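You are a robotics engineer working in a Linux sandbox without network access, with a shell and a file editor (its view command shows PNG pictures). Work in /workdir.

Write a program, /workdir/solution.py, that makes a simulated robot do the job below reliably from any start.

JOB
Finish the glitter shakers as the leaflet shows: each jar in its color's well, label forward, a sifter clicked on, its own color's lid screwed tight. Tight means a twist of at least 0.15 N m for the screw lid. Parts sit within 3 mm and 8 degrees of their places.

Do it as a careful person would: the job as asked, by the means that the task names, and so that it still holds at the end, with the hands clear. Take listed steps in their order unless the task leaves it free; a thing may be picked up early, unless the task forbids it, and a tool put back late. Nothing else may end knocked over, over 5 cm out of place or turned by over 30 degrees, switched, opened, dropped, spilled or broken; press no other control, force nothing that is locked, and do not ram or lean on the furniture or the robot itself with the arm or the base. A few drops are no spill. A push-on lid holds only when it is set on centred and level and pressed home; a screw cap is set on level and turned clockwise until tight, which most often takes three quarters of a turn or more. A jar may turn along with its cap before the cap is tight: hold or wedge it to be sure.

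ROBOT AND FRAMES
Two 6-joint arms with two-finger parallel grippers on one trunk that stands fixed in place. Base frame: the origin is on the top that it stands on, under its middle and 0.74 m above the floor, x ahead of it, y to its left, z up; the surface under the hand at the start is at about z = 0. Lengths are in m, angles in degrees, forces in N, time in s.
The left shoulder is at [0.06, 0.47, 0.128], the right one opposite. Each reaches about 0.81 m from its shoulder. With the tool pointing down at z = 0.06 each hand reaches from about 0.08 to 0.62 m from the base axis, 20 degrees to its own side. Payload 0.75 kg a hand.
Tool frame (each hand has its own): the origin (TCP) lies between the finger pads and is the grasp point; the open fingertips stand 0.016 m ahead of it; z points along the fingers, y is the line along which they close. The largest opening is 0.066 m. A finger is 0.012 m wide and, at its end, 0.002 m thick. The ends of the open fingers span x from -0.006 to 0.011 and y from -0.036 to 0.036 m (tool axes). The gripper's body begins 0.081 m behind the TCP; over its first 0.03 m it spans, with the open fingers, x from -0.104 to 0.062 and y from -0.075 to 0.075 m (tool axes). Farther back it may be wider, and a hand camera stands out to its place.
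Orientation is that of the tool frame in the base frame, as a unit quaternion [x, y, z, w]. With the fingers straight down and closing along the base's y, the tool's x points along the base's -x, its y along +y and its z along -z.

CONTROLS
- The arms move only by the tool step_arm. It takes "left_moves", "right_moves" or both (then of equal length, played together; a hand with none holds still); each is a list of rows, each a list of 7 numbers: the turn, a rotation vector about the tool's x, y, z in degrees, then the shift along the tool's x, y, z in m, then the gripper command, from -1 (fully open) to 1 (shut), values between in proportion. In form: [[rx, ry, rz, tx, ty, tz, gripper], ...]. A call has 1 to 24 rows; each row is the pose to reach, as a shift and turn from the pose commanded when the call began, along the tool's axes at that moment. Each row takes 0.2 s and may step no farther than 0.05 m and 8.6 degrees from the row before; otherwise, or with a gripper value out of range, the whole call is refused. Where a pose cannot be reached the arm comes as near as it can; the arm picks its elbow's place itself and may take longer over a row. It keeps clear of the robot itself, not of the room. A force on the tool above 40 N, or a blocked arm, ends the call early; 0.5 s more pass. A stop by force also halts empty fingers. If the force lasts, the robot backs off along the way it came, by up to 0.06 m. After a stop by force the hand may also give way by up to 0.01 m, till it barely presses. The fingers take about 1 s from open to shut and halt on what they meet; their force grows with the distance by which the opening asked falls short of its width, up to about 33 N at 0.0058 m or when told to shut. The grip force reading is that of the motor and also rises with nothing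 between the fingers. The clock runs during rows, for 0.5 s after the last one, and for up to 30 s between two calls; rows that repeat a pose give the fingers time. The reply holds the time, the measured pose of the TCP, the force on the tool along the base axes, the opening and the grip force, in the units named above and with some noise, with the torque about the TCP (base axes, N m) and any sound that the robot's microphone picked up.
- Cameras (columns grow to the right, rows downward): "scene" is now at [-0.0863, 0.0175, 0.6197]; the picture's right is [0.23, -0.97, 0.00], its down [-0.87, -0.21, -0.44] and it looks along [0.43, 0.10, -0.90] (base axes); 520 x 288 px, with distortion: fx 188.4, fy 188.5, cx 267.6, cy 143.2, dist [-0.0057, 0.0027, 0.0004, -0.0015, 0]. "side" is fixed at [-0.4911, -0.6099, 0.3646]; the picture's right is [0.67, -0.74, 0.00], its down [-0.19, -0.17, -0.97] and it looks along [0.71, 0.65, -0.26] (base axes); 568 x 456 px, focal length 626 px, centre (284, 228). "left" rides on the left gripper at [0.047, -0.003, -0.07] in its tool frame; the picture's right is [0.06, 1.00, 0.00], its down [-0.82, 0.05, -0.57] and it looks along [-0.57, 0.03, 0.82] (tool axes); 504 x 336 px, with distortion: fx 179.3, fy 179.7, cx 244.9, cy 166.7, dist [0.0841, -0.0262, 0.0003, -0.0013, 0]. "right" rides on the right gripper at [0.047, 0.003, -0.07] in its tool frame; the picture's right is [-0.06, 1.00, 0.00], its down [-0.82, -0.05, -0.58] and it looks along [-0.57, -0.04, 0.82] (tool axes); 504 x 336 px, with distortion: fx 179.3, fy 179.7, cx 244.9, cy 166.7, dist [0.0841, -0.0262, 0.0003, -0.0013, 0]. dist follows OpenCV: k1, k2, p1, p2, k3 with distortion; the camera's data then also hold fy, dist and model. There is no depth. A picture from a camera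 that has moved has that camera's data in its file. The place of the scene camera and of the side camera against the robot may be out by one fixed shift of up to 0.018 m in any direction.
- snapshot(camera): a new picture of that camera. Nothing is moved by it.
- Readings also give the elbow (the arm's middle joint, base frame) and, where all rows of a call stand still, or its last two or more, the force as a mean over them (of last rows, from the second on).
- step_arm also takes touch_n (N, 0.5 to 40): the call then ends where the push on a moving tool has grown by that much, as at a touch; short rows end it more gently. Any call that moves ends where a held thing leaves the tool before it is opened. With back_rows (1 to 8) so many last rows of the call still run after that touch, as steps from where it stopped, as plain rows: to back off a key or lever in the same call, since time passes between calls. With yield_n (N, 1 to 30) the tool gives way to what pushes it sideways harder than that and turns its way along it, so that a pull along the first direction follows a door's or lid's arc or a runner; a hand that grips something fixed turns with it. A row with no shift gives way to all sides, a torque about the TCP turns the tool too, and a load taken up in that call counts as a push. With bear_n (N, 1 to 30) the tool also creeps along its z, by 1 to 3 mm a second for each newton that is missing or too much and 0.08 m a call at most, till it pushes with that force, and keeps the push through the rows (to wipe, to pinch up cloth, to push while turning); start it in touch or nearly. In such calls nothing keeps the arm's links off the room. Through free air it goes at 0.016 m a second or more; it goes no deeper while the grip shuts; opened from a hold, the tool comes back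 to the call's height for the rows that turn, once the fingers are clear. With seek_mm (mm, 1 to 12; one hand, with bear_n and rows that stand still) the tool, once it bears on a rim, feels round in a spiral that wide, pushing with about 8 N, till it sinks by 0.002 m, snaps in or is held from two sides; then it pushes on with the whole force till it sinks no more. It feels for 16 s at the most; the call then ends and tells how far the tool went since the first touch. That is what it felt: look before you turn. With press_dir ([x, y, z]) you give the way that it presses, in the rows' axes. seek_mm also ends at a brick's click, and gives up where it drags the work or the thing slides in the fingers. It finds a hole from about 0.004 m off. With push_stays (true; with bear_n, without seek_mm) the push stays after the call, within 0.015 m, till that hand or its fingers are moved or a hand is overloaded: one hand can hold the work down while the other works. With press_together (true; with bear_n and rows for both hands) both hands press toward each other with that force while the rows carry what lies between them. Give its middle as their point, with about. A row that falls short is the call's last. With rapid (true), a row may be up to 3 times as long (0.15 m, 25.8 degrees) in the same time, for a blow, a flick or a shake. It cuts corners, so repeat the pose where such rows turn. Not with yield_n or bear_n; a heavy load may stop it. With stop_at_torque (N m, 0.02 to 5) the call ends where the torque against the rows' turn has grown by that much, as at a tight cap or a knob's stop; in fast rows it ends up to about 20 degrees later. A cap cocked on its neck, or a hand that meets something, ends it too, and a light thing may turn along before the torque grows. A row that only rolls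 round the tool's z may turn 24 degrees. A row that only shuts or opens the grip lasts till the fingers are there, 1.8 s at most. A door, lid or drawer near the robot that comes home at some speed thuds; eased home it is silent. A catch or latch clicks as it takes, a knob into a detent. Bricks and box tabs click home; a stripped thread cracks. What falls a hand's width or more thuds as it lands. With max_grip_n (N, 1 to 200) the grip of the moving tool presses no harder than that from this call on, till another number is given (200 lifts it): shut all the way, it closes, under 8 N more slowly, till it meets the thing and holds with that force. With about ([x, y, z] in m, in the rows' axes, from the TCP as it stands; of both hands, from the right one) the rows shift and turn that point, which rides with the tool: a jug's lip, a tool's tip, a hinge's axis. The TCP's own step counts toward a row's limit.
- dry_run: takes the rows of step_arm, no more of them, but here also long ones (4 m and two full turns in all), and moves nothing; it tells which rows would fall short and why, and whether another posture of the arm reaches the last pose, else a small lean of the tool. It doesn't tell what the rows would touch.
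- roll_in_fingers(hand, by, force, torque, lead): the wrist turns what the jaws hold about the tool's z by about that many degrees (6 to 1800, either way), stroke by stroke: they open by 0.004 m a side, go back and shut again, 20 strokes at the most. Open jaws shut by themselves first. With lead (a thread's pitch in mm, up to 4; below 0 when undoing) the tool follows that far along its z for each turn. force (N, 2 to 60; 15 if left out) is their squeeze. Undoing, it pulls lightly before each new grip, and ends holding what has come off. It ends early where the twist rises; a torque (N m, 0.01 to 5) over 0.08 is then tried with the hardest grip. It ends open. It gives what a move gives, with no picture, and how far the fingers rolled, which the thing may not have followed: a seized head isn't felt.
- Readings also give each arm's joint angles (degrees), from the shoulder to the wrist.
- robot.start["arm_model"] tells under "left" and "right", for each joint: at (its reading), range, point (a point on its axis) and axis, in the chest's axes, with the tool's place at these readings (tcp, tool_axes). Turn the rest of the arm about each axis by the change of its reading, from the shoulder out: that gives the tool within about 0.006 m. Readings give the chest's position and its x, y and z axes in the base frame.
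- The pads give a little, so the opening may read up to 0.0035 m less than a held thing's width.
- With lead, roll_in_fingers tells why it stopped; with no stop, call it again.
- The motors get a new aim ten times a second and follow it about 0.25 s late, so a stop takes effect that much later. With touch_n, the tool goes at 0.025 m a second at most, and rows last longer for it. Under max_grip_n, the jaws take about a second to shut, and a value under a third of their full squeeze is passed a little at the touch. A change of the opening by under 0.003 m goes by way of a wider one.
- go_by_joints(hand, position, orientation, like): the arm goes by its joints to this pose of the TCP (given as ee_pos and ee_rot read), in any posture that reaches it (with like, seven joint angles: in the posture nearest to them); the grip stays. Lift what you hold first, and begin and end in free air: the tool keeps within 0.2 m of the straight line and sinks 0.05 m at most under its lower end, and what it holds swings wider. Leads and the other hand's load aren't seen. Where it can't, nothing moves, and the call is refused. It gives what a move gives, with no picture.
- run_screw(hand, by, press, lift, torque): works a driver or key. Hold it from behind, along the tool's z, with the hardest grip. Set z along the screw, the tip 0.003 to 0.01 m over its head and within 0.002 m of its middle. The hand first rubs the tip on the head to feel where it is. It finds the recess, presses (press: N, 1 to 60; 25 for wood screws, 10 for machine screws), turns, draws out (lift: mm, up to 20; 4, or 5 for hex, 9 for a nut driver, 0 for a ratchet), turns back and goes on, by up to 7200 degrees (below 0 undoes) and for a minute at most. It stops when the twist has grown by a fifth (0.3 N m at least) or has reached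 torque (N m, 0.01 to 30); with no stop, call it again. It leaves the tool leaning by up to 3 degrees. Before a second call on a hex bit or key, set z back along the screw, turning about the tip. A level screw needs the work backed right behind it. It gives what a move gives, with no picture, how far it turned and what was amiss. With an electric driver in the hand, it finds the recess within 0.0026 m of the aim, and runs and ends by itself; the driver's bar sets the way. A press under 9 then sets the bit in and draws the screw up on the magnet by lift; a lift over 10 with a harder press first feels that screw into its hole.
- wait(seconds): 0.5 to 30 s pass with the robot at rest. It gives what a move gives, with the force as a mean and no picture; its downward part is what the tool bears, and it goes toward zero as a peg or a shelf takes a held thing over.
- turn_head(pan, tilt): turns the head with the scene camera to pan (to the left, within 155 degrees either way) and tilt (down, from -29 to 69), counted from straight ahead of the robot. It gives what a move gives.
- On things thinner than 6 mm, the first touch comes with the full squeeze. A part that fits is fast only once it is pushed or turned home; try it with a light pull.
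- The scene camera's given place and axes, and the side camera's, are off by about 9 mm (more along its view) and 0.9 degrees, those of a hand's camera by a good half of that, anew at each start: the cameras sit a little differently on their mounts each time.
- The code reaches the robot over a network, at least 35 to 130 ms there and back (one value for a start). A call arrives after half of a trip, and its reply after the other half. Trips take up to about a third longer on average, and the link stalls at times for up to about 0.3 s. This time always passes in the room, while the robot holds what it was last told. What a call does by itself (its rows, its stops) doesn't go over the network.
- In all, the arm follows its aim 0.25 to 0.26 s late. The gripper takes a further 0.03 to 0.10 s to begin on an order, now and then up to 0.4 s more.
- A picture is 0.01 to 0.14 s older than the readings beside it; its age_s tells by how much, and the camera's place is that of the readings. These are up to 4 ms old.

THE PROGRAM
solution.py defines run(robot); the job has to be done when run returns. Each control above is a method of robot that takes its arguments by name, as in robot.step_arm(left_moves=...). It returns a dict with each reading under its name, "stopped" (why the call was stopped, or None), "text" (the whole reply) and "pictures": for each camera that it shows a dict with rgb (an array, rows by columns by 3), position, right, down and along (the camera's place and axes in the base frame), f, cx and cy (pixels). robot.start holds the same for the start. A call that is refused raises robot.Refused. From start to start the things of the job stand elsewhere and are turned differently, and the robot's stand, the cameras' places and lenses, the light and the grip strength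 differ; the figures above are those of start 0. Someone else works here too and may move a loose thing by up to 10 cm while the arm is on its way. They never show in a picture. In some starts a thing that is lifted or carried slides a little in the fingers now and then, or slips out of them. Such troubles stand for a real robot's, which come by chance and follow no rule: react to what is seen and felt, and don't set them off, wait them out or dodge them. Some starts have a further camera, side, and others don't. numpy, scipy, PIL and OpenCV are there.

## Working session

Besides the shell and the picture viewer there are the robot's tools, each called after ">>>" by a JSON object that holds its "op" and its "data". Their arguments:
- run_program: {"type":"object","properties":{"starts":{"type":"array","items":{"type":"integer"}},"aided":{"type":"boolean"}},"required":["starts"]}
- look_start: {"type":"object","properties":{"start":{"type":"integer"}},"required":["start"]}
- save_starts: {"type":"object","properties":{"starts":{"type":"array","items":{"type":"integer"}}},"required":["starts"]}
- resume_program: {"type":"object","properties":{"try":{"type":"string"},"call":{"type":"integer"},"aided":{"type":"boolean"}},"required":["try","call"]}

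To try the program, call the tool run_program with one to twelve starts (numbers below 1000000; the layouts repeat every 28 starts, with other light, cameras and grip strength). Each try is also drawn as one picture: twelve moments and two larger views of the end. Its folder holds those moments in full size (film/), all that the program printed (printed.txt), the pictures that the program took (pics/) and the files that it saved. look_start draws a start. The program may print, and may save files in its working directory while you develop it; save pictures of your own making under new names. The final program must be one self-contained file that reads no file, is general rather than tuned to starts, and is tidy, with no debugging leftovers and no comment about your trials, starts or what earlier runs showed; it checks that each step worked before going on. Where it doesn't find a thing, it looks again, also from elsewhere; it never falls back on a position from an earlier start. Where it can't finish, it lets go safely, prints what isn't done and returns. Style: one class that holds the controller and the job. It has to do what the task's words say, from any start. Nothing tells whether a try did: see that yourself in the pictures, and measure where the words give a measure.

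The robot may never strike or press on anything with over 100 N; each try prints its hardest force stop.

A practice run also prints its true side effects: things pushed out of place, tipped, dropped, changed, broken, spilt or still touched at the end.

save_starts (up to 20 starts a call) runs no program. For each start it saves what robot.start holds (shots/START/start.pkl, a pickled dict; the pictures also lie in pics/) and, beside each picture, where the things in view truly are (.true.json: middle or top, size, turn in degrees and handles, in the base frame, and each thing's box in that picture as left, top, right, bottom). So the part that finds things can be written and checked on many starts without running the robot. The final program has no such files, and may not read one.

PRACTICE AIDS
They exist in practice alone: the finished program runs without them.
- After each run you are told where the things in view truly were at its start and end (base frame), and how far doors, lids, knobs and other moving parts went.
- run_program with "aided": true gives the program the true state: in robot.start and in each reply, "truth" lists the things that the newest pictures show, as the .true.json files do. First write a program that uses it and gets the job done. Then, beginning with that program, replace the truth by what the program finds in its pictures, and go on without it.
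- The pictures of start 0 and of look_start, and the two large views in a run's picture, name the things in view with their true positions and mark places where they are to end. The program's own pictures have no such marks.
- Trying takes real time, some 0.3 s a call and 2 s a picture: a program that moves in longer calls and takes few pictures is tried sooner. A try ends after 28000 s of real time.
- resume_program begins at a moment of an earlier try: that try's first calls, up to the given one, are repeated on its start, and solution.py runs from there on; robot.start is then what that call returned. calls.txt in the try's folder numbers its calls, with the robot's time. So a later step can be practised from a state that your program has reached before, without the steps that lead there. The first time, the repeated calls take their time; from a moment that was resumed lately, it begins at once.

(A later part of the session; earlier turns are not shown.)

>>> {"op": "run_program", "data": {"starts": [168,169,170,171,172,173,174,175,188,189,190,194], "aided": true}}

```text
start 168: the program ran to its end; ended at 2031 s after 1564 calls; force stops 0; side effects: none; picture: runs/015_start168/film.png
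truly, at the start (base frame, m): shaker caddy middle [0.32, 0.064, 0.019], turned -54.0 degrees; glitter jar middle [0.341, 0.408, 0.048], turned 18.0 degrees; glitter jar middle [0.148, 0.268, 0.044], turned 48.0 degrees; glitter jar middle [0.254, 0.306, 0.048], turned -142.0 degrees; glitter jar middle [0.086, 0.04, 0.044], turned 7.0 degrees; sifter middle [0.034, -0.114, 0.005], turned -1.0 degrees; screw lid middle [0.034, -0.264, 0.011], turned -11.0 degrees; sifter middle [0.276, -0.371, 0.005], turned 79.0 degrees; screw lid middle [0.386, -0.196, 0.015], turned 123.0 degrees; sifter middle [0.215, -0.192, 0.009], turned -112.0 degrees; screw lid middle [0.147, -0.03, 0.011], turned 155.0 degrees; sifter middle [0.285, -0.264, 0.009], turned -62.0 degrees; screw lid middle [0.349, -0.277, 0.015], turned 90.0 degrees; lid tray middle [0.315, -0.235, 0.005], turned -90.0 degrees; shaker leaflet middle [0.57, 0.05, 0.133], turned -90.0 degrees; teal t-shirt middle [0.393, -0.471, 0.032], its own corners (two of the hem, then the upper outer ends) [[0.314, -0.475, 0.001], [0.386, -0.467, 0.001], [0.442, -0.569, 0.001], [0.338, -0.394, 0.001]], the middle of its top edge [0.477, -0.493, 0.005], 20% lying open
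truly, at the end (base frame, m): shaker caddy middle [0.321, 0.064, 0.019], turned -55.0 degrees; glitter jar middle [0.258, 0.152, 0.054], turned -57.0 degrees; glitter jar middle [0.3, 0.094, 0.054], turned -59.0 degrees; glitter jar middle [0.341, 0.035, 0.054], turned -58.0 degrees; glitter jar middle [0.383, -0.024, 0.054], turned -58.0 degrees; sifter middle [0.258, 0.152, 0.094], turned 45.0 degrees; screw lid middle [0.258, 0.152, 0.091], turned 133.0 degrees; sifter middle [0.3, 0.094, 0.094], turned 57.0 degrees; screw lid middle [0.3, 0.094, 0.091], turned -32.0 degrees; sifter middle [0.383, -0.024, 0.094], turned -18.0 degrees; screw lid middle [0.341, 0.035, 0.091], turned -10.0 degrees; sifter middle [0.341, 0.035, 0.094], turned 30.0 degrees; screw lid middle [0.383, -0.024, 0.091], turned -160.0 degrees; purple sock middle [0.233, -0.79, 0.004], its own corners (two of the hem, then the upper outer ends) [[0.332, -0.683, 0.005], [0.178, -0.752, 0.005], [0.168, -0.927, 0.006], [0.225, -0.927, 0.007]], the middle of its top edge [0.251, -0.767, 0.001], 100% lying open; purple sock middle [0.013, -0.79, 0.004], its own corners (two of the hem, then the upper outer ends) [[0.112, -0.683, 0.005], [-0.042, -0.752, 0.005], [-0.052, -0.927, 0.006], [0.005, -0.927, 0.007]], the middle of its top edge [0.031, -0.767, 0.001], 100% lying open; teal t-shirt middle [0.393, -0.471, 0.032], its own corners (two of the hem, then the upper outer ends) [[0.314, -0.475, 0.001], [0.386, -0.467, 0.001], [0.442, -0.569, 0.001], [0.338, -0.394, 0.001]], the middle of its top edge [0.477, -0.493, 0.005], 20% lying open
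12 home; #156 the jar slipped out of the fingers; #301 the jar slipped out of the fingers; #499 the sifter slipped out of the fingers; #596 the sifter slipped out of the fingers; #728 the sifter slipped out of the fingers; #871 the sifter slipped out of the fingers; #960 the lid slipped out of the fingers; #1011 the lid slipped out of the fingers; #1260 the lid slipped out of the fingers; #1415 the lid sli

start 169: the program ran to its end; ended at 1701 s after 1264 calls; force stops 0; side effects: none; picture: runs/015_start169/film.png
truly, at the start (base frame, m): shaker caddy middle [0.249, 0.051, 0.019], turned -179.0 degrees; glitter jar middle [0.316, 0.15, 0.044], turned 138.0 degrees; glitter jar middle [0.12, 0.28, 0.044], turned -65.0 degrees; glitter jar middle [0.259, 0.333, 0.048], turned 169.0 degrees; glitter jar middle [0.42, 0.288, 0.044], turned 129.0 degrees; sifter middle [0.289, -0.33, 0.009], turned -65.0 degrees; screw lid middle [0.247, -0.078, 0.011], turned 148.0 degrees; sifter middle [0.066, -0.071, 0.005], turned -7.0 degrees; screw lid middle [-0.001, -0.205, 0.011], turned 147.0 degrees; sifter middle [0.099, -0.184, 0.005], turned 6.0 degrees; screw lid middle [0.342, -0.263, 0.015], turned 101.0 degrees; sifter middle [0.278, -0.22, 0.009], turned -157.0 degrees; screw lid middle [0.146, -0.064, 0.011], turned -156.0 degrees; jar tray middle [0.26, 0.285, 0.005], turned -90.0 degrees; shaker leaflet middle [0.52, 0.0, 0.133], turned -90.0 degrees; lid tray middle [0.265, -0.285, 0.005], turned -90.0 degrees
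truly, at the end (base frame, m): shaker caddy middle [0.249, 0.051, 0.019], turned -179.0 degrees; glitter jar middle [0.357, 0.052, 0.054], turned -180.0 degrees; glitter jar middle [0.285, 0.051, 0.054], turned 179.0 degrees; glitter jar middle [0.213, 0.051, 0.054], turned 178.0 degrees; glitter jar middle [0.141, 0.049, 0.054], turned 178.0 degrees; sifter middle [0.141, 0.049, 0.094], turned -71.0 degrees; screw lid middle [0.247, -0.078, 0.011], turned 148.0 degrees; sifter middle [0.082, -0.121, 0.018], turned 106.0 degrees; screw lid middle [0.285, 0.051, 0.091], turned 5.0 degrees; sifter middle [0.285, 0.051, 0.094], turned 174.0 degrees; screw lid middle [0.213, 0.051, 0.091], turned -85.0 degrees; sifter middle [0.213, 0.051, 0.094], turned 127.0 degrees; screw lid middle [0.141, 0.049, 0.091], turned 26.0 degrees; purple sock middle [0.183, -0.84, 0.004], its own corners (two of the hem, then the upper outer ends) [[0.282, -0.733, 0.005], [0.128, -0.802, 0.005], [0.118, -0.977, 0.006], [0.175, -0.977, 0.007]], the middle of its top edge [0.201, -0.817, 0.001], 100% lying open; purple sock middle [-0.037, -0.84, 0.004], its own corners (two of the hem, then the upper outer ends) [[0.062, -0.733, 0.005], [-0.092, -0.802, 0.005], [-0.102, -0.977, 0.006], [-0.045, -0.977, 0.007]], the middle of its top edge [-0.019, -0.817, 0.001], 100% lying open; teal t-shirt middle [0.343, -0.521, 0.032], its own corners (two of the hem, then the upper outer ends) [[0.264, -0.525, 0.001], [0.336, -0.517, 0.001], [0.392, -0.619, 0.001], [0.288, -0.444, 0.001]], the middle of its top edge [0.427, -0.543, 0.005], 20% lying open
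10 home; #247 the jar slipped out of the fingers; #282 the jar slipped out of the fingers; #474 the sifter slipped out of the fingers; #521 the sifter slipped out of the fingers; #629 the sifter slipped out of the fingers; #701 no hand can get at the sifter; #723 no hand can get at the sifter; #744 no hand can get at the sifter; #820 the lid slipped out of the fingers; #945 the lid slipped out of the finge

start 170: the program ran to its end; ended at 1704 s after 1298 calls; force stops 0; side effects: none; picture: runs/015_start170/film.png
truly, at the start (base frame, m): shaker caddy middle [0.295, -0.052, 0.019], turned 1.0 degrees; glitter jar middle [0.315, 0.291, 0.048], turned 89.0 degrees; glitter jar middle [0.169, 0.248, 0.044], turned -105.0 degrees; glitter jar middle [0.445, 0.105, 0.044], turned -176.0 degrees; glitter jar middle [0.505, 0.377, 0.044], turned 67.0 degrees; sifter middle [0.241, -0.216, 0.009], turned 132.0 degrees; screw lid middle [0.083, -0.125, 0.011], turned 151.0 degrees; sifter middle [0.276, 0.135, 0.005], turned -35.0 degrees; screw lid middle [0.163, -0.181, 0.011], turned -95.0 degrees; sifter middle [0.451, -0.31, 0.009], turned -113.0 degrees; screw lid middle [0.326, -0.206, 0.015], turned 121.0 degrees; sifter middle [0.458, -0.243, 0.009], turned -76.0 degrees; screw lid middle [0.634, -0.279, 0.011], turned 158.0 degrees; shaker leaflet middle [0.62, 0.045, 0.133], turned -90.0 degrees; lid tray middle [0.365, -0.235, 0.005], turned -90.0 degrees; jar tray middle [0.352, 0.326, 0.005], turned -90.0 degrees
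truly, at the end (base frame, m): shaker caddy middle [0.295, -0.052, 0.019], turned 1.0 degrees; glitter jar middle [0.187, -0.053, 0.054], turned -3.0 degrees; glitter jar middle [0.259, -0.052, 0.054], turned -2.0 degrees; glitter jar middle [0.331, -0.052, 0.054], turned -3.0 degrees; glitter jar middle [0.489, 0.27, 0.021], turned 31.0 degrees; sifter middle [0.259, -0.052, 0.094], turned -156.0 degrees; screw lid middle [0.187, -0.053, 0.091], turned -53.0 degrees; sifter middle [0.187, -0.053, 0.094], turned -118.0 degrees; screw lid middle [0.259, -0.052, 0.091], turned -15.0 degrees; sifter middle [0.331, -0.052, 0.094], turned -58.0 degrees; screw lid middle [0.331, -0.052, 0.091], turned -44.0 degrees; sifter middle [0.367, -0.16, 0.009], turned 41.0 degrees; screw lid middle [0.634, -0.279, 0.011], turned 158.0 degrees; purple sock middle [0.063, -0.79, 0.004], its own corners (two of the hem, then the upper outer ends) [[0.162, -0.683, 0.005], [0.008, -0.752, 0.005], [-0.002, -0.927, 0.006], [0.055, -0.927, 0.007]], the middle of its top edge [0.081, -0.767, 0.001], 100% lying open; purple sock middle [0.283, -0.79, 0.004], its own corners (two of the hem, then the upper outer ends) [[0.382, -0.683, 0.005], [0.228, -0.752, 0.005], [0.218, -0.927, 0.006], [0.275, -0.927, 0.007]], the middle of its top edge [0.301, -0.767, 0.001], 100% lying open
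9 home; #194 the jar slipped out of the fingers; #379 the jar slipped out of the fingers; #398 no hand can get at the jar; #417 no hand can get at the jar; #435 no hand can get at the jar; #481 the sifter slipped out of the fingers; #589 the sifter slipped out of the fingers; #687 the sifter slipped out of the fingers; #849 the lid slipped out of the fingers; #961 the lid slipped out of the fingers; #1006

start 171: the program ran to its end; ended at 2758 s after 2054 calls; force stops 0; side effects: none; picture: runs/015_start171/film.png
truly, at the start (base frame, m): shaker caddy middle [0.328, 0.067, 0.019], turned -90.0 degrees; glitter jar middle [0.503, 0.398, 0.044], turned 57.0 degrees; glitter jar middle [0.275, 0.499, 0.044], turned -10.0 degrees; glitter jar middle [0.223, 0.326, 0.044], turned -112.0 degrees; glitter jar middle [0.353, 0.486, 0.044], turned -75.0 degrees; sifter middle [0.474, -0.311, 0.009], turned 21.0 degrees; screw lid middle [0.237, -0.032, 0.011], turned 130.0 degrees; sifter middle [0.193, 0.058, 0.005], turned -39.0 degrees; screw lid middle [0.182, -0.11, 0.011], turned -64.0 degrees; sifter middle [0.478, -0.243, 0.009], turned -11.0 degrees; screw lid middle [0.108, -0.109, 0.011], turned 122.0 degrees; sifter middle [0.551, -0.267, 0.005], turned 160.0 degrees; screw lid middle [0.457, -0.014, 0.011], turned -23.0 degrees; lid tray middle [0.365, -0.235, 0.005], turned -90.0 degrees; jar tray middle [0.36, 0.335, 0.005], turned -90.0 degrees; shaker leaflet middle [0.62, 0.05, 0.133], turned -90.0 degrees
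truly, at the end (base frame, m): shaker caddy middle [0.328, 0.067, 0.019], turned -90.0 degrees; glitter jar middle [0.329, 0.174, 0.054], turned -90.0 degrees; glitter jar middle [0.328, 0.102, 0.054], turned -90.0 degrees; glitter jar middle [0.328, 0.031, 0.054], turned -93.0 degrees; glitter jar middle [0.328, -0.042, 0.054], turned -92.0 degrees; sifter middle [0.329, 0.174, 0.094], turned 34.0 degrees; screw lid middle [0.105, 0.36, 0.021], turned -85.0 degrees; sifter middle [0.195, 0.094, 0.017], turned -30.0 degrees; screw lid middle [0.182, -0.112, 0.011], turned -65.0 degrees; sifter middle [0.328, -0.042, 0.094], turned -15.0 degrees; screw lid middle [0.328, 0.031, 0.091], turned -102.0 degrees; sifter middle [0.328, 0.031, 0.094], turned -109.0 degrees; screw lid middle [0.328, -0.042, 0.091], turned 165.0 degrees; purple sock middle [0.283, -0.79, 0.004], its own corners (two of the hem, then the upper outer ends) [[0.382, -0.683, 0.005], [0.228, -0.752, 0.005], [0.218, -0.927, 0.006], [0.275, -0.927, 0.007]], the middle of its top edge [0.301, -0.767, 0.001], 100% lying open; purple sock middle [0.063, -0.79, 0.004], its own corners (two of the hem, then the upper outer ends) [[0.162, -0.683, 0.005], [0.008, -0.752, 0.005], [-0.002, -0.927, 0.006], [0.055, -0.927, 0.007]], the middle of its top edge [0.081, -0.767, 0.001], 100% lying open
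9 home; #179 the jar slipped out of the fingers; #220 the jar slipped out of the fingers; #391 the jar slipped out of the fingers; #530 the sifter slipped out of the fingers; #589 the sifter slipped out of the fingers; #679 the sifter slipped out of the fingers; #861 the sifter slipped out of the fingers; #941 the fingers didn't get a good hold of the sifter; #1410 the lid slipped out of the fingers; #146

start 172: the program ran to its end; ended at 1775 s after 1340 calls; force stops 0; side effects: none; picture: runs/015_start172/film.png
truly, at the start (base frame, m): shaker caddy middle [0.294, 0.07, 0.019], turned 50.0 degrees; glitter jar middle [0.399, 0.5, 0.044], turned -180.0 degrees; glitter jar middle [0.436, 0.265, 0.048], turned -55.0 degrees; glitter jar middle [0.45, 0.371, 0.048], turned -176.0 degrees; glitter jar middle [0.233, 0.332, 0.044], turned 160.0 degrees; sifter middle [0.391, -0.163, 0.009], turned -56.0 degrees; screw lid middle [0.359, -0.242, 0.015], turned -92.0 degrees; sifter middle [0.244, -0.298, 0.009], turned -8.0 degrees; screw lid middle [0.471, 0.084, 0.011], turned -28.0 degrees; sifter middle [0.118, -0.208, 0.005], turned 139.0 degrees; screw lid middle [0.469, -0.086, 0.011], turned 55.0 degrees; sifter middle [0.573, -0.313, 0.005], turned 157.0 degrees; screw lid middle [0.436, -0.266, 0.015], turned 44.0 degrees; lid tray middle [0.365, -0.235, 0.005], turned -90.0 degrees; shaker leaflet middle [0.62, 0.05, 0.133], turned -90.0 degrees; jar tray middle [0.396, 0.331, 0.005], turned -90.0 degrees
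truly, at the end (base frame, m): shaker caddy middle [0.295, 0.07, 0.019], turned 50.0 degrees; glitter jar middle [0.226, -0.013, 0.054], turned 46.0 degrees; glitter jar middle [0.272, 0.043, 0.054], turned 46.0 degrees; glitter jar middle [0.318, 0.098, 0.054], turned 49.0 degrees; glitter jar middle [0.364, 0.153, 0.054], turned 47.0 degrees; sifter middle [0.272, 0.043, 0.094], turned 10.0 degrees; screw lid middle [0.226, -0.013, 0.091], turned 122.0 degrees; sifter middle [0.138, -0.097, 0.018], turned -113.0 degrees; screw lid middle [0.272, 0.043, 0.091], turned 80.0 degrees; sifter middle [0.226, -0.013, 0.094], turned 104.0 degrees; screw lid middle [0.469, -0.086, 0.011], turned 55.0 degrees; sifter middle [0.364, 0.153, 0.094], turned -108.0 degrees; screw lid middle [0.364, 0.153, 0.091], turned -62.0 degrees; purple sock middle [0.063, -0.79, 0.004], its own corners (two of the hem, then the upper outer ends) [[0.162, -0.683, 0.005], [0.008, -0.752, 0.005], [-0.002, -0.927, 0.006], [0.055, -0.927, 0.007]], the middle of its top edge [0.081, -0.767, 0.001], 100% lying open; purple sock middle [0.283, -0.79, 0.004], its own corners (two of the hem, then the upper outer ends) [[0.382, -0.683, 0.005], [0.228, -0.752, 0.005], [0.218, -0.927, 0.006], [0.275, -0.927, 0.007]], the middle of its top edge [0.301, -0.767, 0.001], 100% lying open
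10 home; #209 the jar slipped out of the fingers; #289 the jar slipped out of the fingers; #490 the sifter slipped out of the fingers; #511 the sifter isn't where it was; #604 the sifter slipped out of the fingers; #688 the sifter slipped out of the fingers; #783 the sifter slipped out of the fingers; #882 no hand can get at the sifter; #902 no hand can get at the sifter; #922 no hand can get at the sifter

start 173: the program ran to its end; ended at 1681 s after 1245 calls; force stops 0; side effects: none; picture: runs/015_start173/film.png
truly, at the start (base frame, m): shaker caddy middle [0.28, 0.05, 0.019], turned -90.0 degrees; glitter jar middle [0.329, 0.354, 0.048], turned 34.0 degrees; glitter jar middle [0.186, 0.083, 0.044], turned -160.0 degrees; glitter jar middle [0.094, 0.126, 0.044], turned -95.0 degrees; glitter jar middle [0.369, 0.132, 0.044], turned -108.0 degrees; sifter middle [0.054, -0.102, 0.005], turned 73.0 degrees; screw lid middle [0.206, -0.201, 0.015], turned 155.0 degrees; sifter middle [0.179, -0.03, 0.005], turned -23.0 degrees; screw lid middle [0.366, -0.251, 0.015], turned -65.0 degrees; sifter middle [0.378, -0.072, 0.005], turned 142.0 degrees; screw lid middle [0.138, -0.121, 0.011], turned 77.0 degrees; sifter middle [0.425, 0.052, 0.005], turned -33.0 degrees; screw lid middle [0.285, -0.279, 0.015], turned 68.0 degrees; shaker leaflet middle [0.57, 0.05, 0.133], turned -90.0 degrees; lid tray middle [0.315, -0.235, 0.005], turned -90.0 degrees; teal t-shirt middle [0.393, -0.47, 0.032], its own corners (two of the hem, then the upper outer ends) [[0.314, -0.475, 0.001], [0.386, -0.466, 0.001], [0.443, -0.569, 0.001], [0.338, -0.394, 0.001]], the middle of its top edge [0.477, -0.493, 0.005], 20% lying open
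truly, at the end (base frame, m): shaker caddy middle [0.28, 0.05, 0.019], turned -90.0 degrees; glitter jar middle [0.28, 0.158, 0.054], turned -91.0 degrees; glitter jar middle [0.28, 0.085, 0.054], turned -92.0 degrees; glitter jar middle [0.281, 0.013, 0.054], turned -90.0 degrees; glitter jar middle [0.362, 0.082, 0.021], turned 69.0 degrees; screw lid middle [0.28, 0.158, 0.091], turned 40.0 degrees; sifter middle [0.28, 0.085, 0.094], turned 5.0 degrees; screw lid middle [0.28, 0.085, 0.091], turned 172.0 degrees; sifter middle [0.281, 0.013, 0.094], turned -152.0 degrees; screw lid middle [0.145, -0.087, 0.022], turned 74.0 degrees; sifter middle [0.47, 0.061, 0.016], turned -61.0 degrees; screw lid middle [0.285, -0.279, 0.015], turned 68.0 degrees; purple sock middle [0.233, -0.79, 0.004], its own corners (two of the hem, then the upper outer ends) [[0.332, -0.682, 0.005], [0.179, -0.752, 0.005], [0.168, -0.927, 0.006], [0.225, -0.927, 0.007]], the middle of its top edge [0.251, -0.767, 0.001], 100% lying open; purple sock middle [0.013, -0.79, 0.004], its own corners (two of the hem, then the upper outer ends) [[0.112, -0.683, 0.005], [-0.041, -0.752, 0.005], [-0.052, -0.927, 0.006], [0.005, -0.927, 0.007]], the middle of its top edge [0.031, -0.767, 0.001], 100% lying open; teal t-shirt middle [0.393, -0.47, 0.032], its own corners (two of the hem, then the upper outer ends) [[0.314, -0.475, 0.001], [0.386, -0.466, 0.001], [0.443, -0.569, 0.001], [0.338, -0.394, 0.001]], the middle of its top edge [0.477, -0.493, 0.005], 20% lying open
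8 home; #159 the jar slipped out of the fingers; #347 the jar slipped out of the fingers; #365 no hand can get at the jar; #383 no hand can get at the jar; #401 no hand can get at the jar; #454 the sifter slipped out of the fingers; #544 the sifter slipped out of the fingers; #590 the sifter slipped out of the fingers; #863 the lid isn't where it was; #900 the lid slipped out of the fingers; #938 the lid

start 174: the program ran to its end; ended at 2329 s after 1723 calls; force stops 0; side effects: none; picture: runs/015_start174/film.png
truly, at the start (base frame, m): shaker caddy middle [0.318, -0.038, 0.019], turned -86.0 degrees; glitter jar middle [0.118, -0.06, 0.044], turned -30.0 degrees; glitter jar middle [0.223, 0.245, 0.044], turned 26.0 degrees; glitter jar middle [0.408, 0.284, 0.048], turned 96.0 degrees; glitter jar middle [0.134, 0.172, 0.044], turned -172.0 degrees; sifter middle [0.211, -0.035, 0.005], turned -18.0 degrees; screw lid middle [0.21, -0.159, 0.011], turned 162.0 degrees; sifter middle [0.25, -0.295, 0.009], turned -62.0 degrees; screw lid middle [0.336, -0.368, 0.015], turned -19.0 degrees; sifter middle [0.419, -0.347, 0.009], turned -147.0 degrees; screw lid middle [0.558, -0.385, 0.011], turned -170.0 degrees; sifter middle [0.256, -0.46, 0.005], turned -103.0 degrees; screw lid middle [0.466, -0.166, 0.011], turned 99.0 degrees; jar tray middle [0.385, 0.252, 0.005], turned -86.0 degrees; shaker leaflet middle [0.62, -0.05, 0.133], turned -90.0 degrees; lid tray middle [0.356, -0.337, 0.005], turned -88.0 degrees
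truly, at the end (base frame, m): shaker caddy middle [0.317, -0.033, 0.019], turned -86.0 degrees; glitter jar middle [0.31, 0.074, 0.054], turned -87.0 degrees; glitter jar middle [0.408, -0.207, 0.021], turned 44.0 degrees; glitter jar middle [0.319, -0.069, 0.054], turned -90.0 degrees; glitter jar middle [0.307, -0.127, 0.064], turned -114.0 degrees; sifter middle [0.31, 0.074, 0.094], turned 11.0 degrees; screw lid middle [0.31, 0.074, 0.091], turned 80.0 degrees; sifter middle [0.324, -0.208, 0.005], turned 70.0 degrees; screw lid middle [0.335, -0.369, 0.015], turned -19.0 degrees; sifter middle [0.319, -0.069, 0.094], turned -111.0 degrees; screw lid middle [0.319, -0.069, 0.091], turned 33.0 degrees; sifter middle [0.256, -0.46, 0.005], turned -103.0 degrees; screw lid middle [0.466, -0.166, 0.011], turned 99.0 degrees; purple sock middle [0.283, -0.89, 0.004], its own corners (two of the hem, then the upper outer ends) [[0.382, -0.783, 0.005], [0.228, -0.852, 0.005], [0.218, -1.027, 0.006], [0.275, -1.027, 0.007]], the middle of its top edge [0.301, -0.867, 0.001], 100% lying open; purple sock middle [0.063, -0.89, 0.004], its own corners (two of the hem, then the upper outer ends) [[0.162, -0.783, 0.005], [0.008, -0.852, 0.005], [-0.002, -1.027, 0.006], [0.055, -1.027, 0.007]], the middle of its top edge [0.081, -0.867, 0.001], 100% lying open; teal t-shirt middle [0.443, -0.571, 0.032], its own corners (two of the hem, then the upper outer ends) [[0.364, -0.575, 0.001], [0.436, -0.567, 0.001], [0.492, -0.669, 0.001], [0.388, -0.494, 0.001]], the middle of its top edge [0.527, -0.593, 0.005], 20% lying open
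6 home; #216 the jar slipped out of the fingers; #390 the jar slipped out of the fingers; #690 no hand can get at the jar; #708 no hand can get at the jar; #746 the sifter slipped out of the fingers; #822 the sifter slipped out of the fingers; #870 the jar isn't where it was; #894 the jar isn't where it was; #916 the jar isn't where it was; #948 the jar isn't where it was; #1257 the sifter slipped out of

start 175: the program ran to its end; ended at 1986 s after 1523 calls; force stops 1, the hardest at 47 N; side effects: none; picture: runs/015_start175/film.png
truly, at the start (base frame, m): shaker caddy middle [0.232, 0.064, 0.019], turned -86.0 degrees; glitter jar middle [0.343, 0.415, 0.048], turned -92.0 degrees; glitter jar middle [0.269, 0.352, 0.048], turned 87.0 degrees; glitter jar middle [0.324, 0.178, 0.044], turned 94.0 degrees; glitter jar middle [0.141, 0.358, 0.044], turned -81.0 degrees; sifter middle [0.099, -0.331, 0.005], turned 65.0 degrees; screw lid middle [0.018, -0.21, 0.011], turned -59.0 degrees; sifter middle [0.2, -0.356, 0.005], turned -39.0 degrees; screw lid middle [0.473, -0.274, 0.011], turned 55.0 degrees; sifter middle [0.148, -0.228, 0.009], turned 101.0 degrees; screw lid middle [0.092, -0.087, 0.011], turned 119.0 degrees; sifter middle [0.356, -0.004, 0.005], turned 96.0 degrees; screw lid middle [0.303, -0.31, 0.015], turned -45.0 degrees; teal t-shirt middle [0.343, -0.471, 0.032], its own corners (two of the hem, then the upper outer ends) [[0.264, -0.475, 0.001], [0.336, -0.467, 0.001], [0.392, -0.569, 0.001], [0.288, -0.394, 0.001]], the middle of its top edge [0.427, -0.493, 0.005], 20% lying open; jar tray middle [0.288, 0.339, 0.005], turned -86.0 degrees; lid tray middle [0.265, -0.235, 0.005], turned -90.0 degrees
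truly, at the end (base frame, m): shaker caddy middle [0.232, 0.064, 0.019], turned -86.0 degrees; glitter jar middle [0.225, 0.171, 0.054], turned -89.0 degrees; glitter jar middle [0.23, 0.099, 0.054], turned -87.0 degrees; glitter jar middle [0.235, 0.028, 0.054], turned -90.0 degrees; glitter jar middle [0.24, -0.044, 0.054], turned -90.0 degrees; sifter middle [0.225, 0.171, 0.094], turned 79.0 degrees; screw lid middle [0.225, 0.171, 0.091], turned 72.0 degrees; sifter middle [0.235, 0.028, 0.094], turned -29.0 degrees; screw lid middle [0.23, 0.099, 0.091], turned -105.0 degrees; sifter middle [0.24, -0.044, 0.094], turned 97.0 degrees; screw lid middle [0.235, 0.028, 0.091], turned 1.0 degrees; sifter middle [0.23, 0.099, 0.094], turned 76.0 degrees; screw lid middle [0.24, -0.044, 0.091], turned 154.0 degrees; purple sock middle [0.183, -0.79, 0.004], its own corners (two of the hem, then the upper outer ends) [[0.282, -0.683, 0.005], [0.128, -0.752, 0.005], [0.118, -0.927, 0.006], [0.175, -0.927, 0.007]], the middle of its top edge [0.201, -0.767, 0.001], 100% lying open; purple sock middle [-0.037, -0.79, 0.004], its own corners (two of the hem, then the upper outer ends) [[0.062, -0.683, 0.005], [-0.092, -0.752, 0.005], [-0.102, -0.927, 0.006], [-0.045, -0.927, 0.007]], the middle of its top edge [-0.019, -0.767, 0.001], 100% lying open; teal t-shirt middle [0.343, -0.471, 0.032], its own corners (two of the hem, then the upper outer ends) [[0.264, -0.475, 0.001], [0.336, -0.467, 0.001], [0.392, -0.569, 0.001], [0.288, -0.394, 0.001]], the middle of its top edge [0.427, -0.493, 0.005], 20% lying open
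12 home; #202 the jar slipped out of the fingers; #338 the left arm was stopped: stopped (left hand): the force on the tool passed its limit at 47 N (the readings are from after the stop); the commanded pose is now the measured one; #356 something is in the way of the jar; #395 the fingers didn't get a good hold of the jar; #540 the sifter slipped out of the fingers; #579 the sifter slipped out of the fing

start 188: the program ran to its end; ended at 343 s after 258 calls; force stops 0; side effects: none; picture: runs/015_start188/film.png
truly, at the start (base frame, m): shaker caddy middle [0.191, 0.147, 0.019], turned -178.0 degrees; glitter jar middle [0.308, 0.395, 0.048], turned 162.0 degrees; glitter jar middle [0.413, 0.171, 0.044], turned 70.0 degrees; glitter jar middle [0.42, 0.299, 0.048], turned 88.0 degrees; glitter jar middle [0.406, 0.016, 0.044], turned 83.0 degrees; sifter middle [0.468, 0.026, 0.005], turned -72.0 degrees; screw lid middle [0.222, -0.106, 0.011], turned -145.0 degrees; sifter middle [0.465, -0.076, 0.005], turned 18.0 degrees; screw lid middle [0.557, -0.237, 0.011], turned 111.0 degrees; sifter middle [0.163, 0.049, 0.005], turned -68.0 degrees; screw lid middle [0.276, -0.211, 0.015], turned 5.0 degrees; sifter middle [0.222, -0.192, 0.01], turned 0.0 degrees; screw lid middle [0.292, -0.048, 0.011], turned 95.0 degrees; jar tray middle [0.36, 0.36, 0.005], turned -97.0 degrees; lid tray middle [0.365, -0.235, 0.005], turned -90.0 degrees; shaker leaflet middle [0.627, 0.055, 0.133], turned -90.0 degrees
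truly, at the end (base frame, m): shaker caddy middle [0.191, 0.147, 0.019], turned -178.0 degrees; glitter jar middle [0.299, 0.149, 0.054], turned -179.0 degrees; glitter jar middle [0.413, 0.171, 0.044], turned 70.0 degrees; glitter jar middle [0.155, 0.145, 0.054], turned -177.0 degrees; glitter jar middle [0.406, 0.016, 0.044], turned 83.0 degrees; sifter middle [0.468, 0.026, 0.005], turned -72.0 degrees; screw lid middle [0.222, -0.106, 0.011], turned -145.0 degrees; sifter middle [0.465, -0.076, 0.005], turned 18.0 degrees; screw lid middle [0.557, -0.237, 0.011], turned 111.0 degrees; sifter middle [0.163, 0.049, 0.005], turned -68.0 degrees; screw lid middle [0.276, -0.211, 0.015], turned 5.0 degrees; sifter middle [0.222, -0.192, 0.01], turned 0.0 degrees; screw lid middle [0.292, -0.048, 0.011], turned 95.0 degrees; shaker leaflet middle [0.627, 0.055, 0.133], turned -90.0 degrees; lid tray middle [0.365, -0.235, 0.005], turned -90.0 degrees; purple sock middle [0.063, -0.79, 0.004], its own corners (two of the hem, then the upper outer ends) [[0.162, -0.683, 0.005], [0.009, -0.752, 0.005], [-0.002, -0.927, 0.006], [0.055, -0.927, 0.007]], the middle of its top edge [0.081, -0.767, 0.001], 100% lying open
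Traceback (most recent call last):
  File "solution.py", line 1976, in lower
    if list(heights) == [-0.003]: s.offset(hand, axes)
                                  ~~~~~~~~^^^^^^^^^^^^
  File "solution.py", line 1965, in offset
    a = s.true(part.kind, foot + UP * HEIGHT[part.kind] / 2)
               ^^^^^^^^^
AttributeError: 'NoneType' object has no attribute 'kind'
2 home; #191 the jar isn't where it was

start 189: the program ran to its end; ended at 1084 s after 865 calls; force stops 0; side effects: none; picture: runs/015_start189/film.png
truly, at the start (base frame, m): shaker caddy middle [0.2, 0.109, 0.019], turned 177.0 degrees; glitter jar middle [0.199, 0.248, 0.044], turned 119.0 degrees; glitter jar middle [0.397, 0.364, 0.044], turned 157.0 degrees; glitter jar middle [0.187, 0.567, 0.044], turned 47.0 degrees; glitter jar middle [0.25, 0.438, 0.048], turned 41.0 degrees; sifter middle [0.19, -0.222, 0.009], turned -1.0 degrees; screw lid middle [0.098, -0.17, 0.011], turned -35.0 degrees; sifter middle [0.288, -0.032, 0.005], turned 98.0 degrees; screw lid middle [0.001, -0.232, 0.011], turned 76.0 degrees; sifter middle [0.461, -0.245, 0.005], turned -52.0 degrees; screw lid middle [0.249, -0.234, 0.015], turned 80.0 degrees; sifter middle [0.357, -0.026, 0.005], turned -103.0 degrees; screw lid middle [0.16, -0.035, 0.011], turned 116.0 degrees; shaker leaflet middle [0.52, 0.1, 0.133], turned -90.0 degrees; jar tray middle [0.26, 0.385, 0.005], turned -90.0 degrees; lid tray middle [0.265, -0.185, 0.005], turned -90.0 degrees
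truly, at the end (base frame, m): shaker caddy middle [0.2, 0.109, 0.019], turned 177.0 degrees; glitter jar middle [0.308, 0.102, 0.054], turned 177.0 degrees; glitter jar middle [0.236, 0.106, 0.054], turned 177.0 degrees; glitter jar middle [0.165, 0.11, 0.054], turned 177.0 degrees; glitter jar middle [0.225, 0.341, 0.025], turned 100.0 degrees; sifter middle [0.167, -0.103, 0.012], turned -34.0 degrees; screw lid middle [0.098, -0.17, 0.011], turned -35.0 degrees; sifter middle [0.308, 0.102, 0.094], turned 113.0 degrees; screw lid middle [0.001, -0.232, 0.011], turned 76.0 degrees; sifter middle [0.461, -0.245, 0.005], turned -52.0 degrees; screw lid middle [0.25, -0.234, 0.015], turned 80.0 degrees; sifter middle [0.165, 0.11, 0.094], turned -124.0 degrees; screw lid middle [0.16, -0.035, 0.011], turned 116.0 degrees; lid tray middle [0.266, -0.185, 0.005], turned -90.0 degrees; purple sock middle [0.183, -0.74, 0.004], its own corners (two of the hem, then the upper outer ends) [[0.282, -0.633, 0.005], [0.128, -0.702, 0.005], [0.118, -0.877, 0.006], [0.175, -0.877, 0.007]], the middle of its top edge [0.201, -0.717, 0.001], 100% lying open; purple sock middle [-0.037, -0.74, 0.004], its own corners (two of the hem, then the upper outer ends) [[0.062, -0.633, 0.005], [-0.092, -0.702, 0.005], [-0.102, -0.877, 0.006], [-0.045, -0.877, 0.007]], the middle of its top edge [-0.019, -0.717, 0.001], 100% lying open
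Traceback (most recent call last):
  File "solution.py", line 1976, in lower
    if list(heights) == [-0.003]: s.offset(hand, axes)
                                  ~~~~~~~~^^^^^^^^^^^^
  File "solution.py", line 1965, in offset
    a = s.true(part.kind, foot + UP * HEIGHT[part.kind] / 2)
               ^^^^^^^^^
AttributeError: 'NoneType' object has no attribute 'kind'
5 home; #159 the jar slipped out of the fingers; #259 the jar slipped out of the fingers; #321 the white jar didn't go into its well; #408 the jar slipped out of the fingers; #478 no hand can get at the jar; #550 no hand can get at the jar; #571 no hand can get at the jar; #614 the sifter slipped out of the fingers; #723 the sifter slipped out of the fingers; #826 the sifter slipped out of the fingers

start 190: the program ran to its end; ended at 1935 s after 1460 calls; force stops 0; side effects: none; picture: runs/015_start190/film.png
truly, at the start (base frame, m): shaker caddy middle [0.282, 0.109, 0.019], turned -89.0 degrees; glitter jar middle [0.394, 0.143, 0.044], turned -53.0 degrees; glitter jar middle [0.168, 0.284, 0.044], turned 133.0 degrees; glitter jar middle [0.304, 0.426, 0.048], turned 120.0 degrees; glitter jar middle [0.068, 0.129, 0.044], turned -47.0 degrees; sifter middle [0.048, -0.152, 0.005], turned 61.0 degrees; screw lid middle [0.562, -0.178, 0.011], turned -100.0 degrees; sifter middle [0.192, 0.154, 0.005], turned 163.0 degrees; screw lid middle [0.12, -0.336, 0.011], turned 64.0 degrees; sifter middle [0.235, -0.116, 0.009], turned -66.0 degrees; screw lid middle [0.409, -0.176, 0.015], turned 78.0 degrees; sifter middle [0.376, 0.048, 0.005], turned -40.0 degrees; screw lid middle [0.151, -0.043, 0.011], turned -26.0 degrees; lid tray middle [0.315, -0.185,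 0.005], turned -90.0 degrees; jar tray middle [0.326, 0.416, 0.005], turned -81.0 degrees; shaker leaflet middle [0.57, 0.1, 0.133], turned -90.0 degrees
truly, at the end (base frame, m): shaker caddy middle [0.282, 0.109, 0.019], turned -89.0 degrees; glitter jar middle [0.279, 0.217, 0.054], turned -92.0 degrees; glitter jar middle [0.19, 0.382, 0.021], turned -132.0 degrees; glitter jar middle [0.283, 0.073, 0.054], turned -91.0 degrees; glitter jar middle [0.285, 0.001, 0.054], turned -92.0 degrees; sifter middle [0.048, -0.152, 0.005], turned 61.0 degrees; screw lid middle [0.279, 0.217, 0.091], turned -3.0 degrees; sifter middle [0.283, 0.073, 0.094], turned 125.0 degrees; screw lid middle [0.12, -0.336, 0.011], turned 64.0 degrees; sifter middle [0.279, 0.217, 0.094], turned 16.0 degrees; screw lid middle [0.283, 0.073, 0.091], turned -52.0 degrees; sifter middle [0.285, 0.001, 0.094], turned 132.0 degrees; screw lid middle [0.285, 0.001, 0.091], turned 128.0 degrees; purple sock middle [0.233, -0.74, 0.004], its own corners (two of the hem, then the upper outer ends) [[0.332, -0.632, 0.005], [0.179, -0.702, 0.005], [0.168, -0.877, 0.006], [0.225, -0.877, 0.007]], the middle of its top edge [0.251, -0.717, 0.001], 100% lying open; purple sock middle [0.013, -0.74, 0.004], its own corners (two of the hem, then the upper outer ends) [[0.112, -0.633, 0.005], [-0.041, -0.702, 0.005], [-0.052, -0.877, 0.006], [0.005, -0.877, 0.007]], the middle of its top edge [0.031, -0.717, 0.001], 100% lying open; jar tray middle [0.329, 0.418, 0.005], turned -81.0 degrees
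9 home; #289 the jar slipped out of the fingers; #406 the jar slipped out of the fingers; #425 no hand can get at the jar; #443 no hand can get at the jar; #462 no hand can get at the jar; #506 the sifter slipped out of the fingers; #617 the sifter slipped out of the fingers; #656 the sifter slipped out of the fingers; #1056 the lid slipped out of the fingers; #1189 the lid slipped out of the fingers; #13

start 194: the program ran to its end; ended at 2812 s after 2119 calls; force stops 0; side effects: glitter sifter on the floor; picture: runs/015_start194/film.png
truly, at the start (base frame, m): shaker caddy middle [0.331, -0.033, 0.019], turned -88.0 degrees; glitter jar middle [0.465, 0.007, 0.044], turned 38.0 degrees; glitter jar middle [0.432, 0.091, 0.044], turned -54.0 degrees; glitter jar middle [0.45, 0.229, 0.048], turned -3.0 degrees; glitter jar middle [0.096, -0.012, 0.044], turned 9.0 degrees; sifter middle [0.212, 0.043, 0.005], turned -105.0 degrees; screw lid middle [0.336, -0.282, 0.015], turned -56.0 degrees; sifter middle [0.208, -0.519, 0.005], turned 120.0 degrees; screw lid middle [0.059, -0.31, 0.011], turned 174.0 degrees; sifter middle [0.429, -0.155, 0.005], turned 147.0 degrees; screw lid middle [0.312, -0.371, 0.015], turned 111.0 degrees; sifter middle [0.257, -0.288, 0.009], turned 134.0 degrees; screw lid middle [0.089, -0.203, 0.011], turned 125.0 degrees; lid tray middle [0.365, -0.335, 0.005], turned -90.0 degrees; jar tray middle [0.377, 0.256, 0.005], turned -96.0 degrees; shaker leaflet middle [0.62, -0.05, 0.133], turned -90.0 degrees
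truly, at the end (base frame, m): shaker caddy middle [0.32, 0.084, 0.019], turned -100.0 degrees; glitter jar middle [0.339, 0.191, 0.054], turned -100.0 degrees; glitter jar middle [0.326, 0.12, 0.054], turned -103.0 degrees; glitter jar middle [0.314, 0.049, 0.054], turned -101.0 degrees; glitter jar middle [0.299, -0.039, 0.058], turned -100.0 degrees; sifter middle [0.339, 0.191, 0.094], turned -13.0 degrees; screw lid middle [0.162, -0.005, 0.011], turned -5.0 degrees; sifter middle [0.326, 0.12, 0.094], turned -106.0 degrees; screw lid middle [0.326, 0.12, 0.091], turned 29.0 degrees; sifter middle [0.314, 0.049, 0.094], turned 161.0 degrees; screw lid middle [0.314, 0.049, 0.091], turned -29.0 degrees; sifter middle [-0.268, -0.027, -0.735], turned 31.0 degrees; screw lid middle [0.089, -0.203, 0.011], turned 125.0 degrees; purple sock middle [0.063, -0.89, 0.004], its own corners (two of the hem, then the upper outer ends) [[0.162, -0.783, 0.005], [0.008, -0.852, 0.005], [-0.002, -1.027, 0.006], [0.055, -1.027, 0.007]], the middle of its top edge [0.081, -0.867, 0.001], 100% lying open; purple sock middle [0.283, -0.89, 0.004], its own corners (two of the hem, then the upper outer ends) [[0.382, -0.783, 0.005], [0.228, -0.852, 0.005], [0.218, -1.027, 0.006], [0.275, -1.027, 0.007]], the middle of its top edge [0.301, -0.867, 0.001], 100% lying open; teal t-shirt middle [0.443, -0.571, 0.032], its own corners (two of the hem, then the upper outer ends) [[0.364, -0.575, 0.001], [0.436, -0.567, 0.001], [0.492, -0.669, 0.001], [0.388, -0.494, 0.001]], the middle of its top edge [0.527, -0.593, 0.005], 20% lying open
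7 home; #171 the jar slipped out of the fingers; #221 the jar slipped out of the fingers; #854 the sifter slipped out of the fingers; #952 the sifter slipped out of the fingers; #997 the sifter slipped out of the fingers; #1116 the lid slipped out of the fingers; #1237 the lid slipped out of the fingers; #1369 the lid keeps standing on the rim of its seat; #1441 the lid slipped out of the fingers; #1521 t
```

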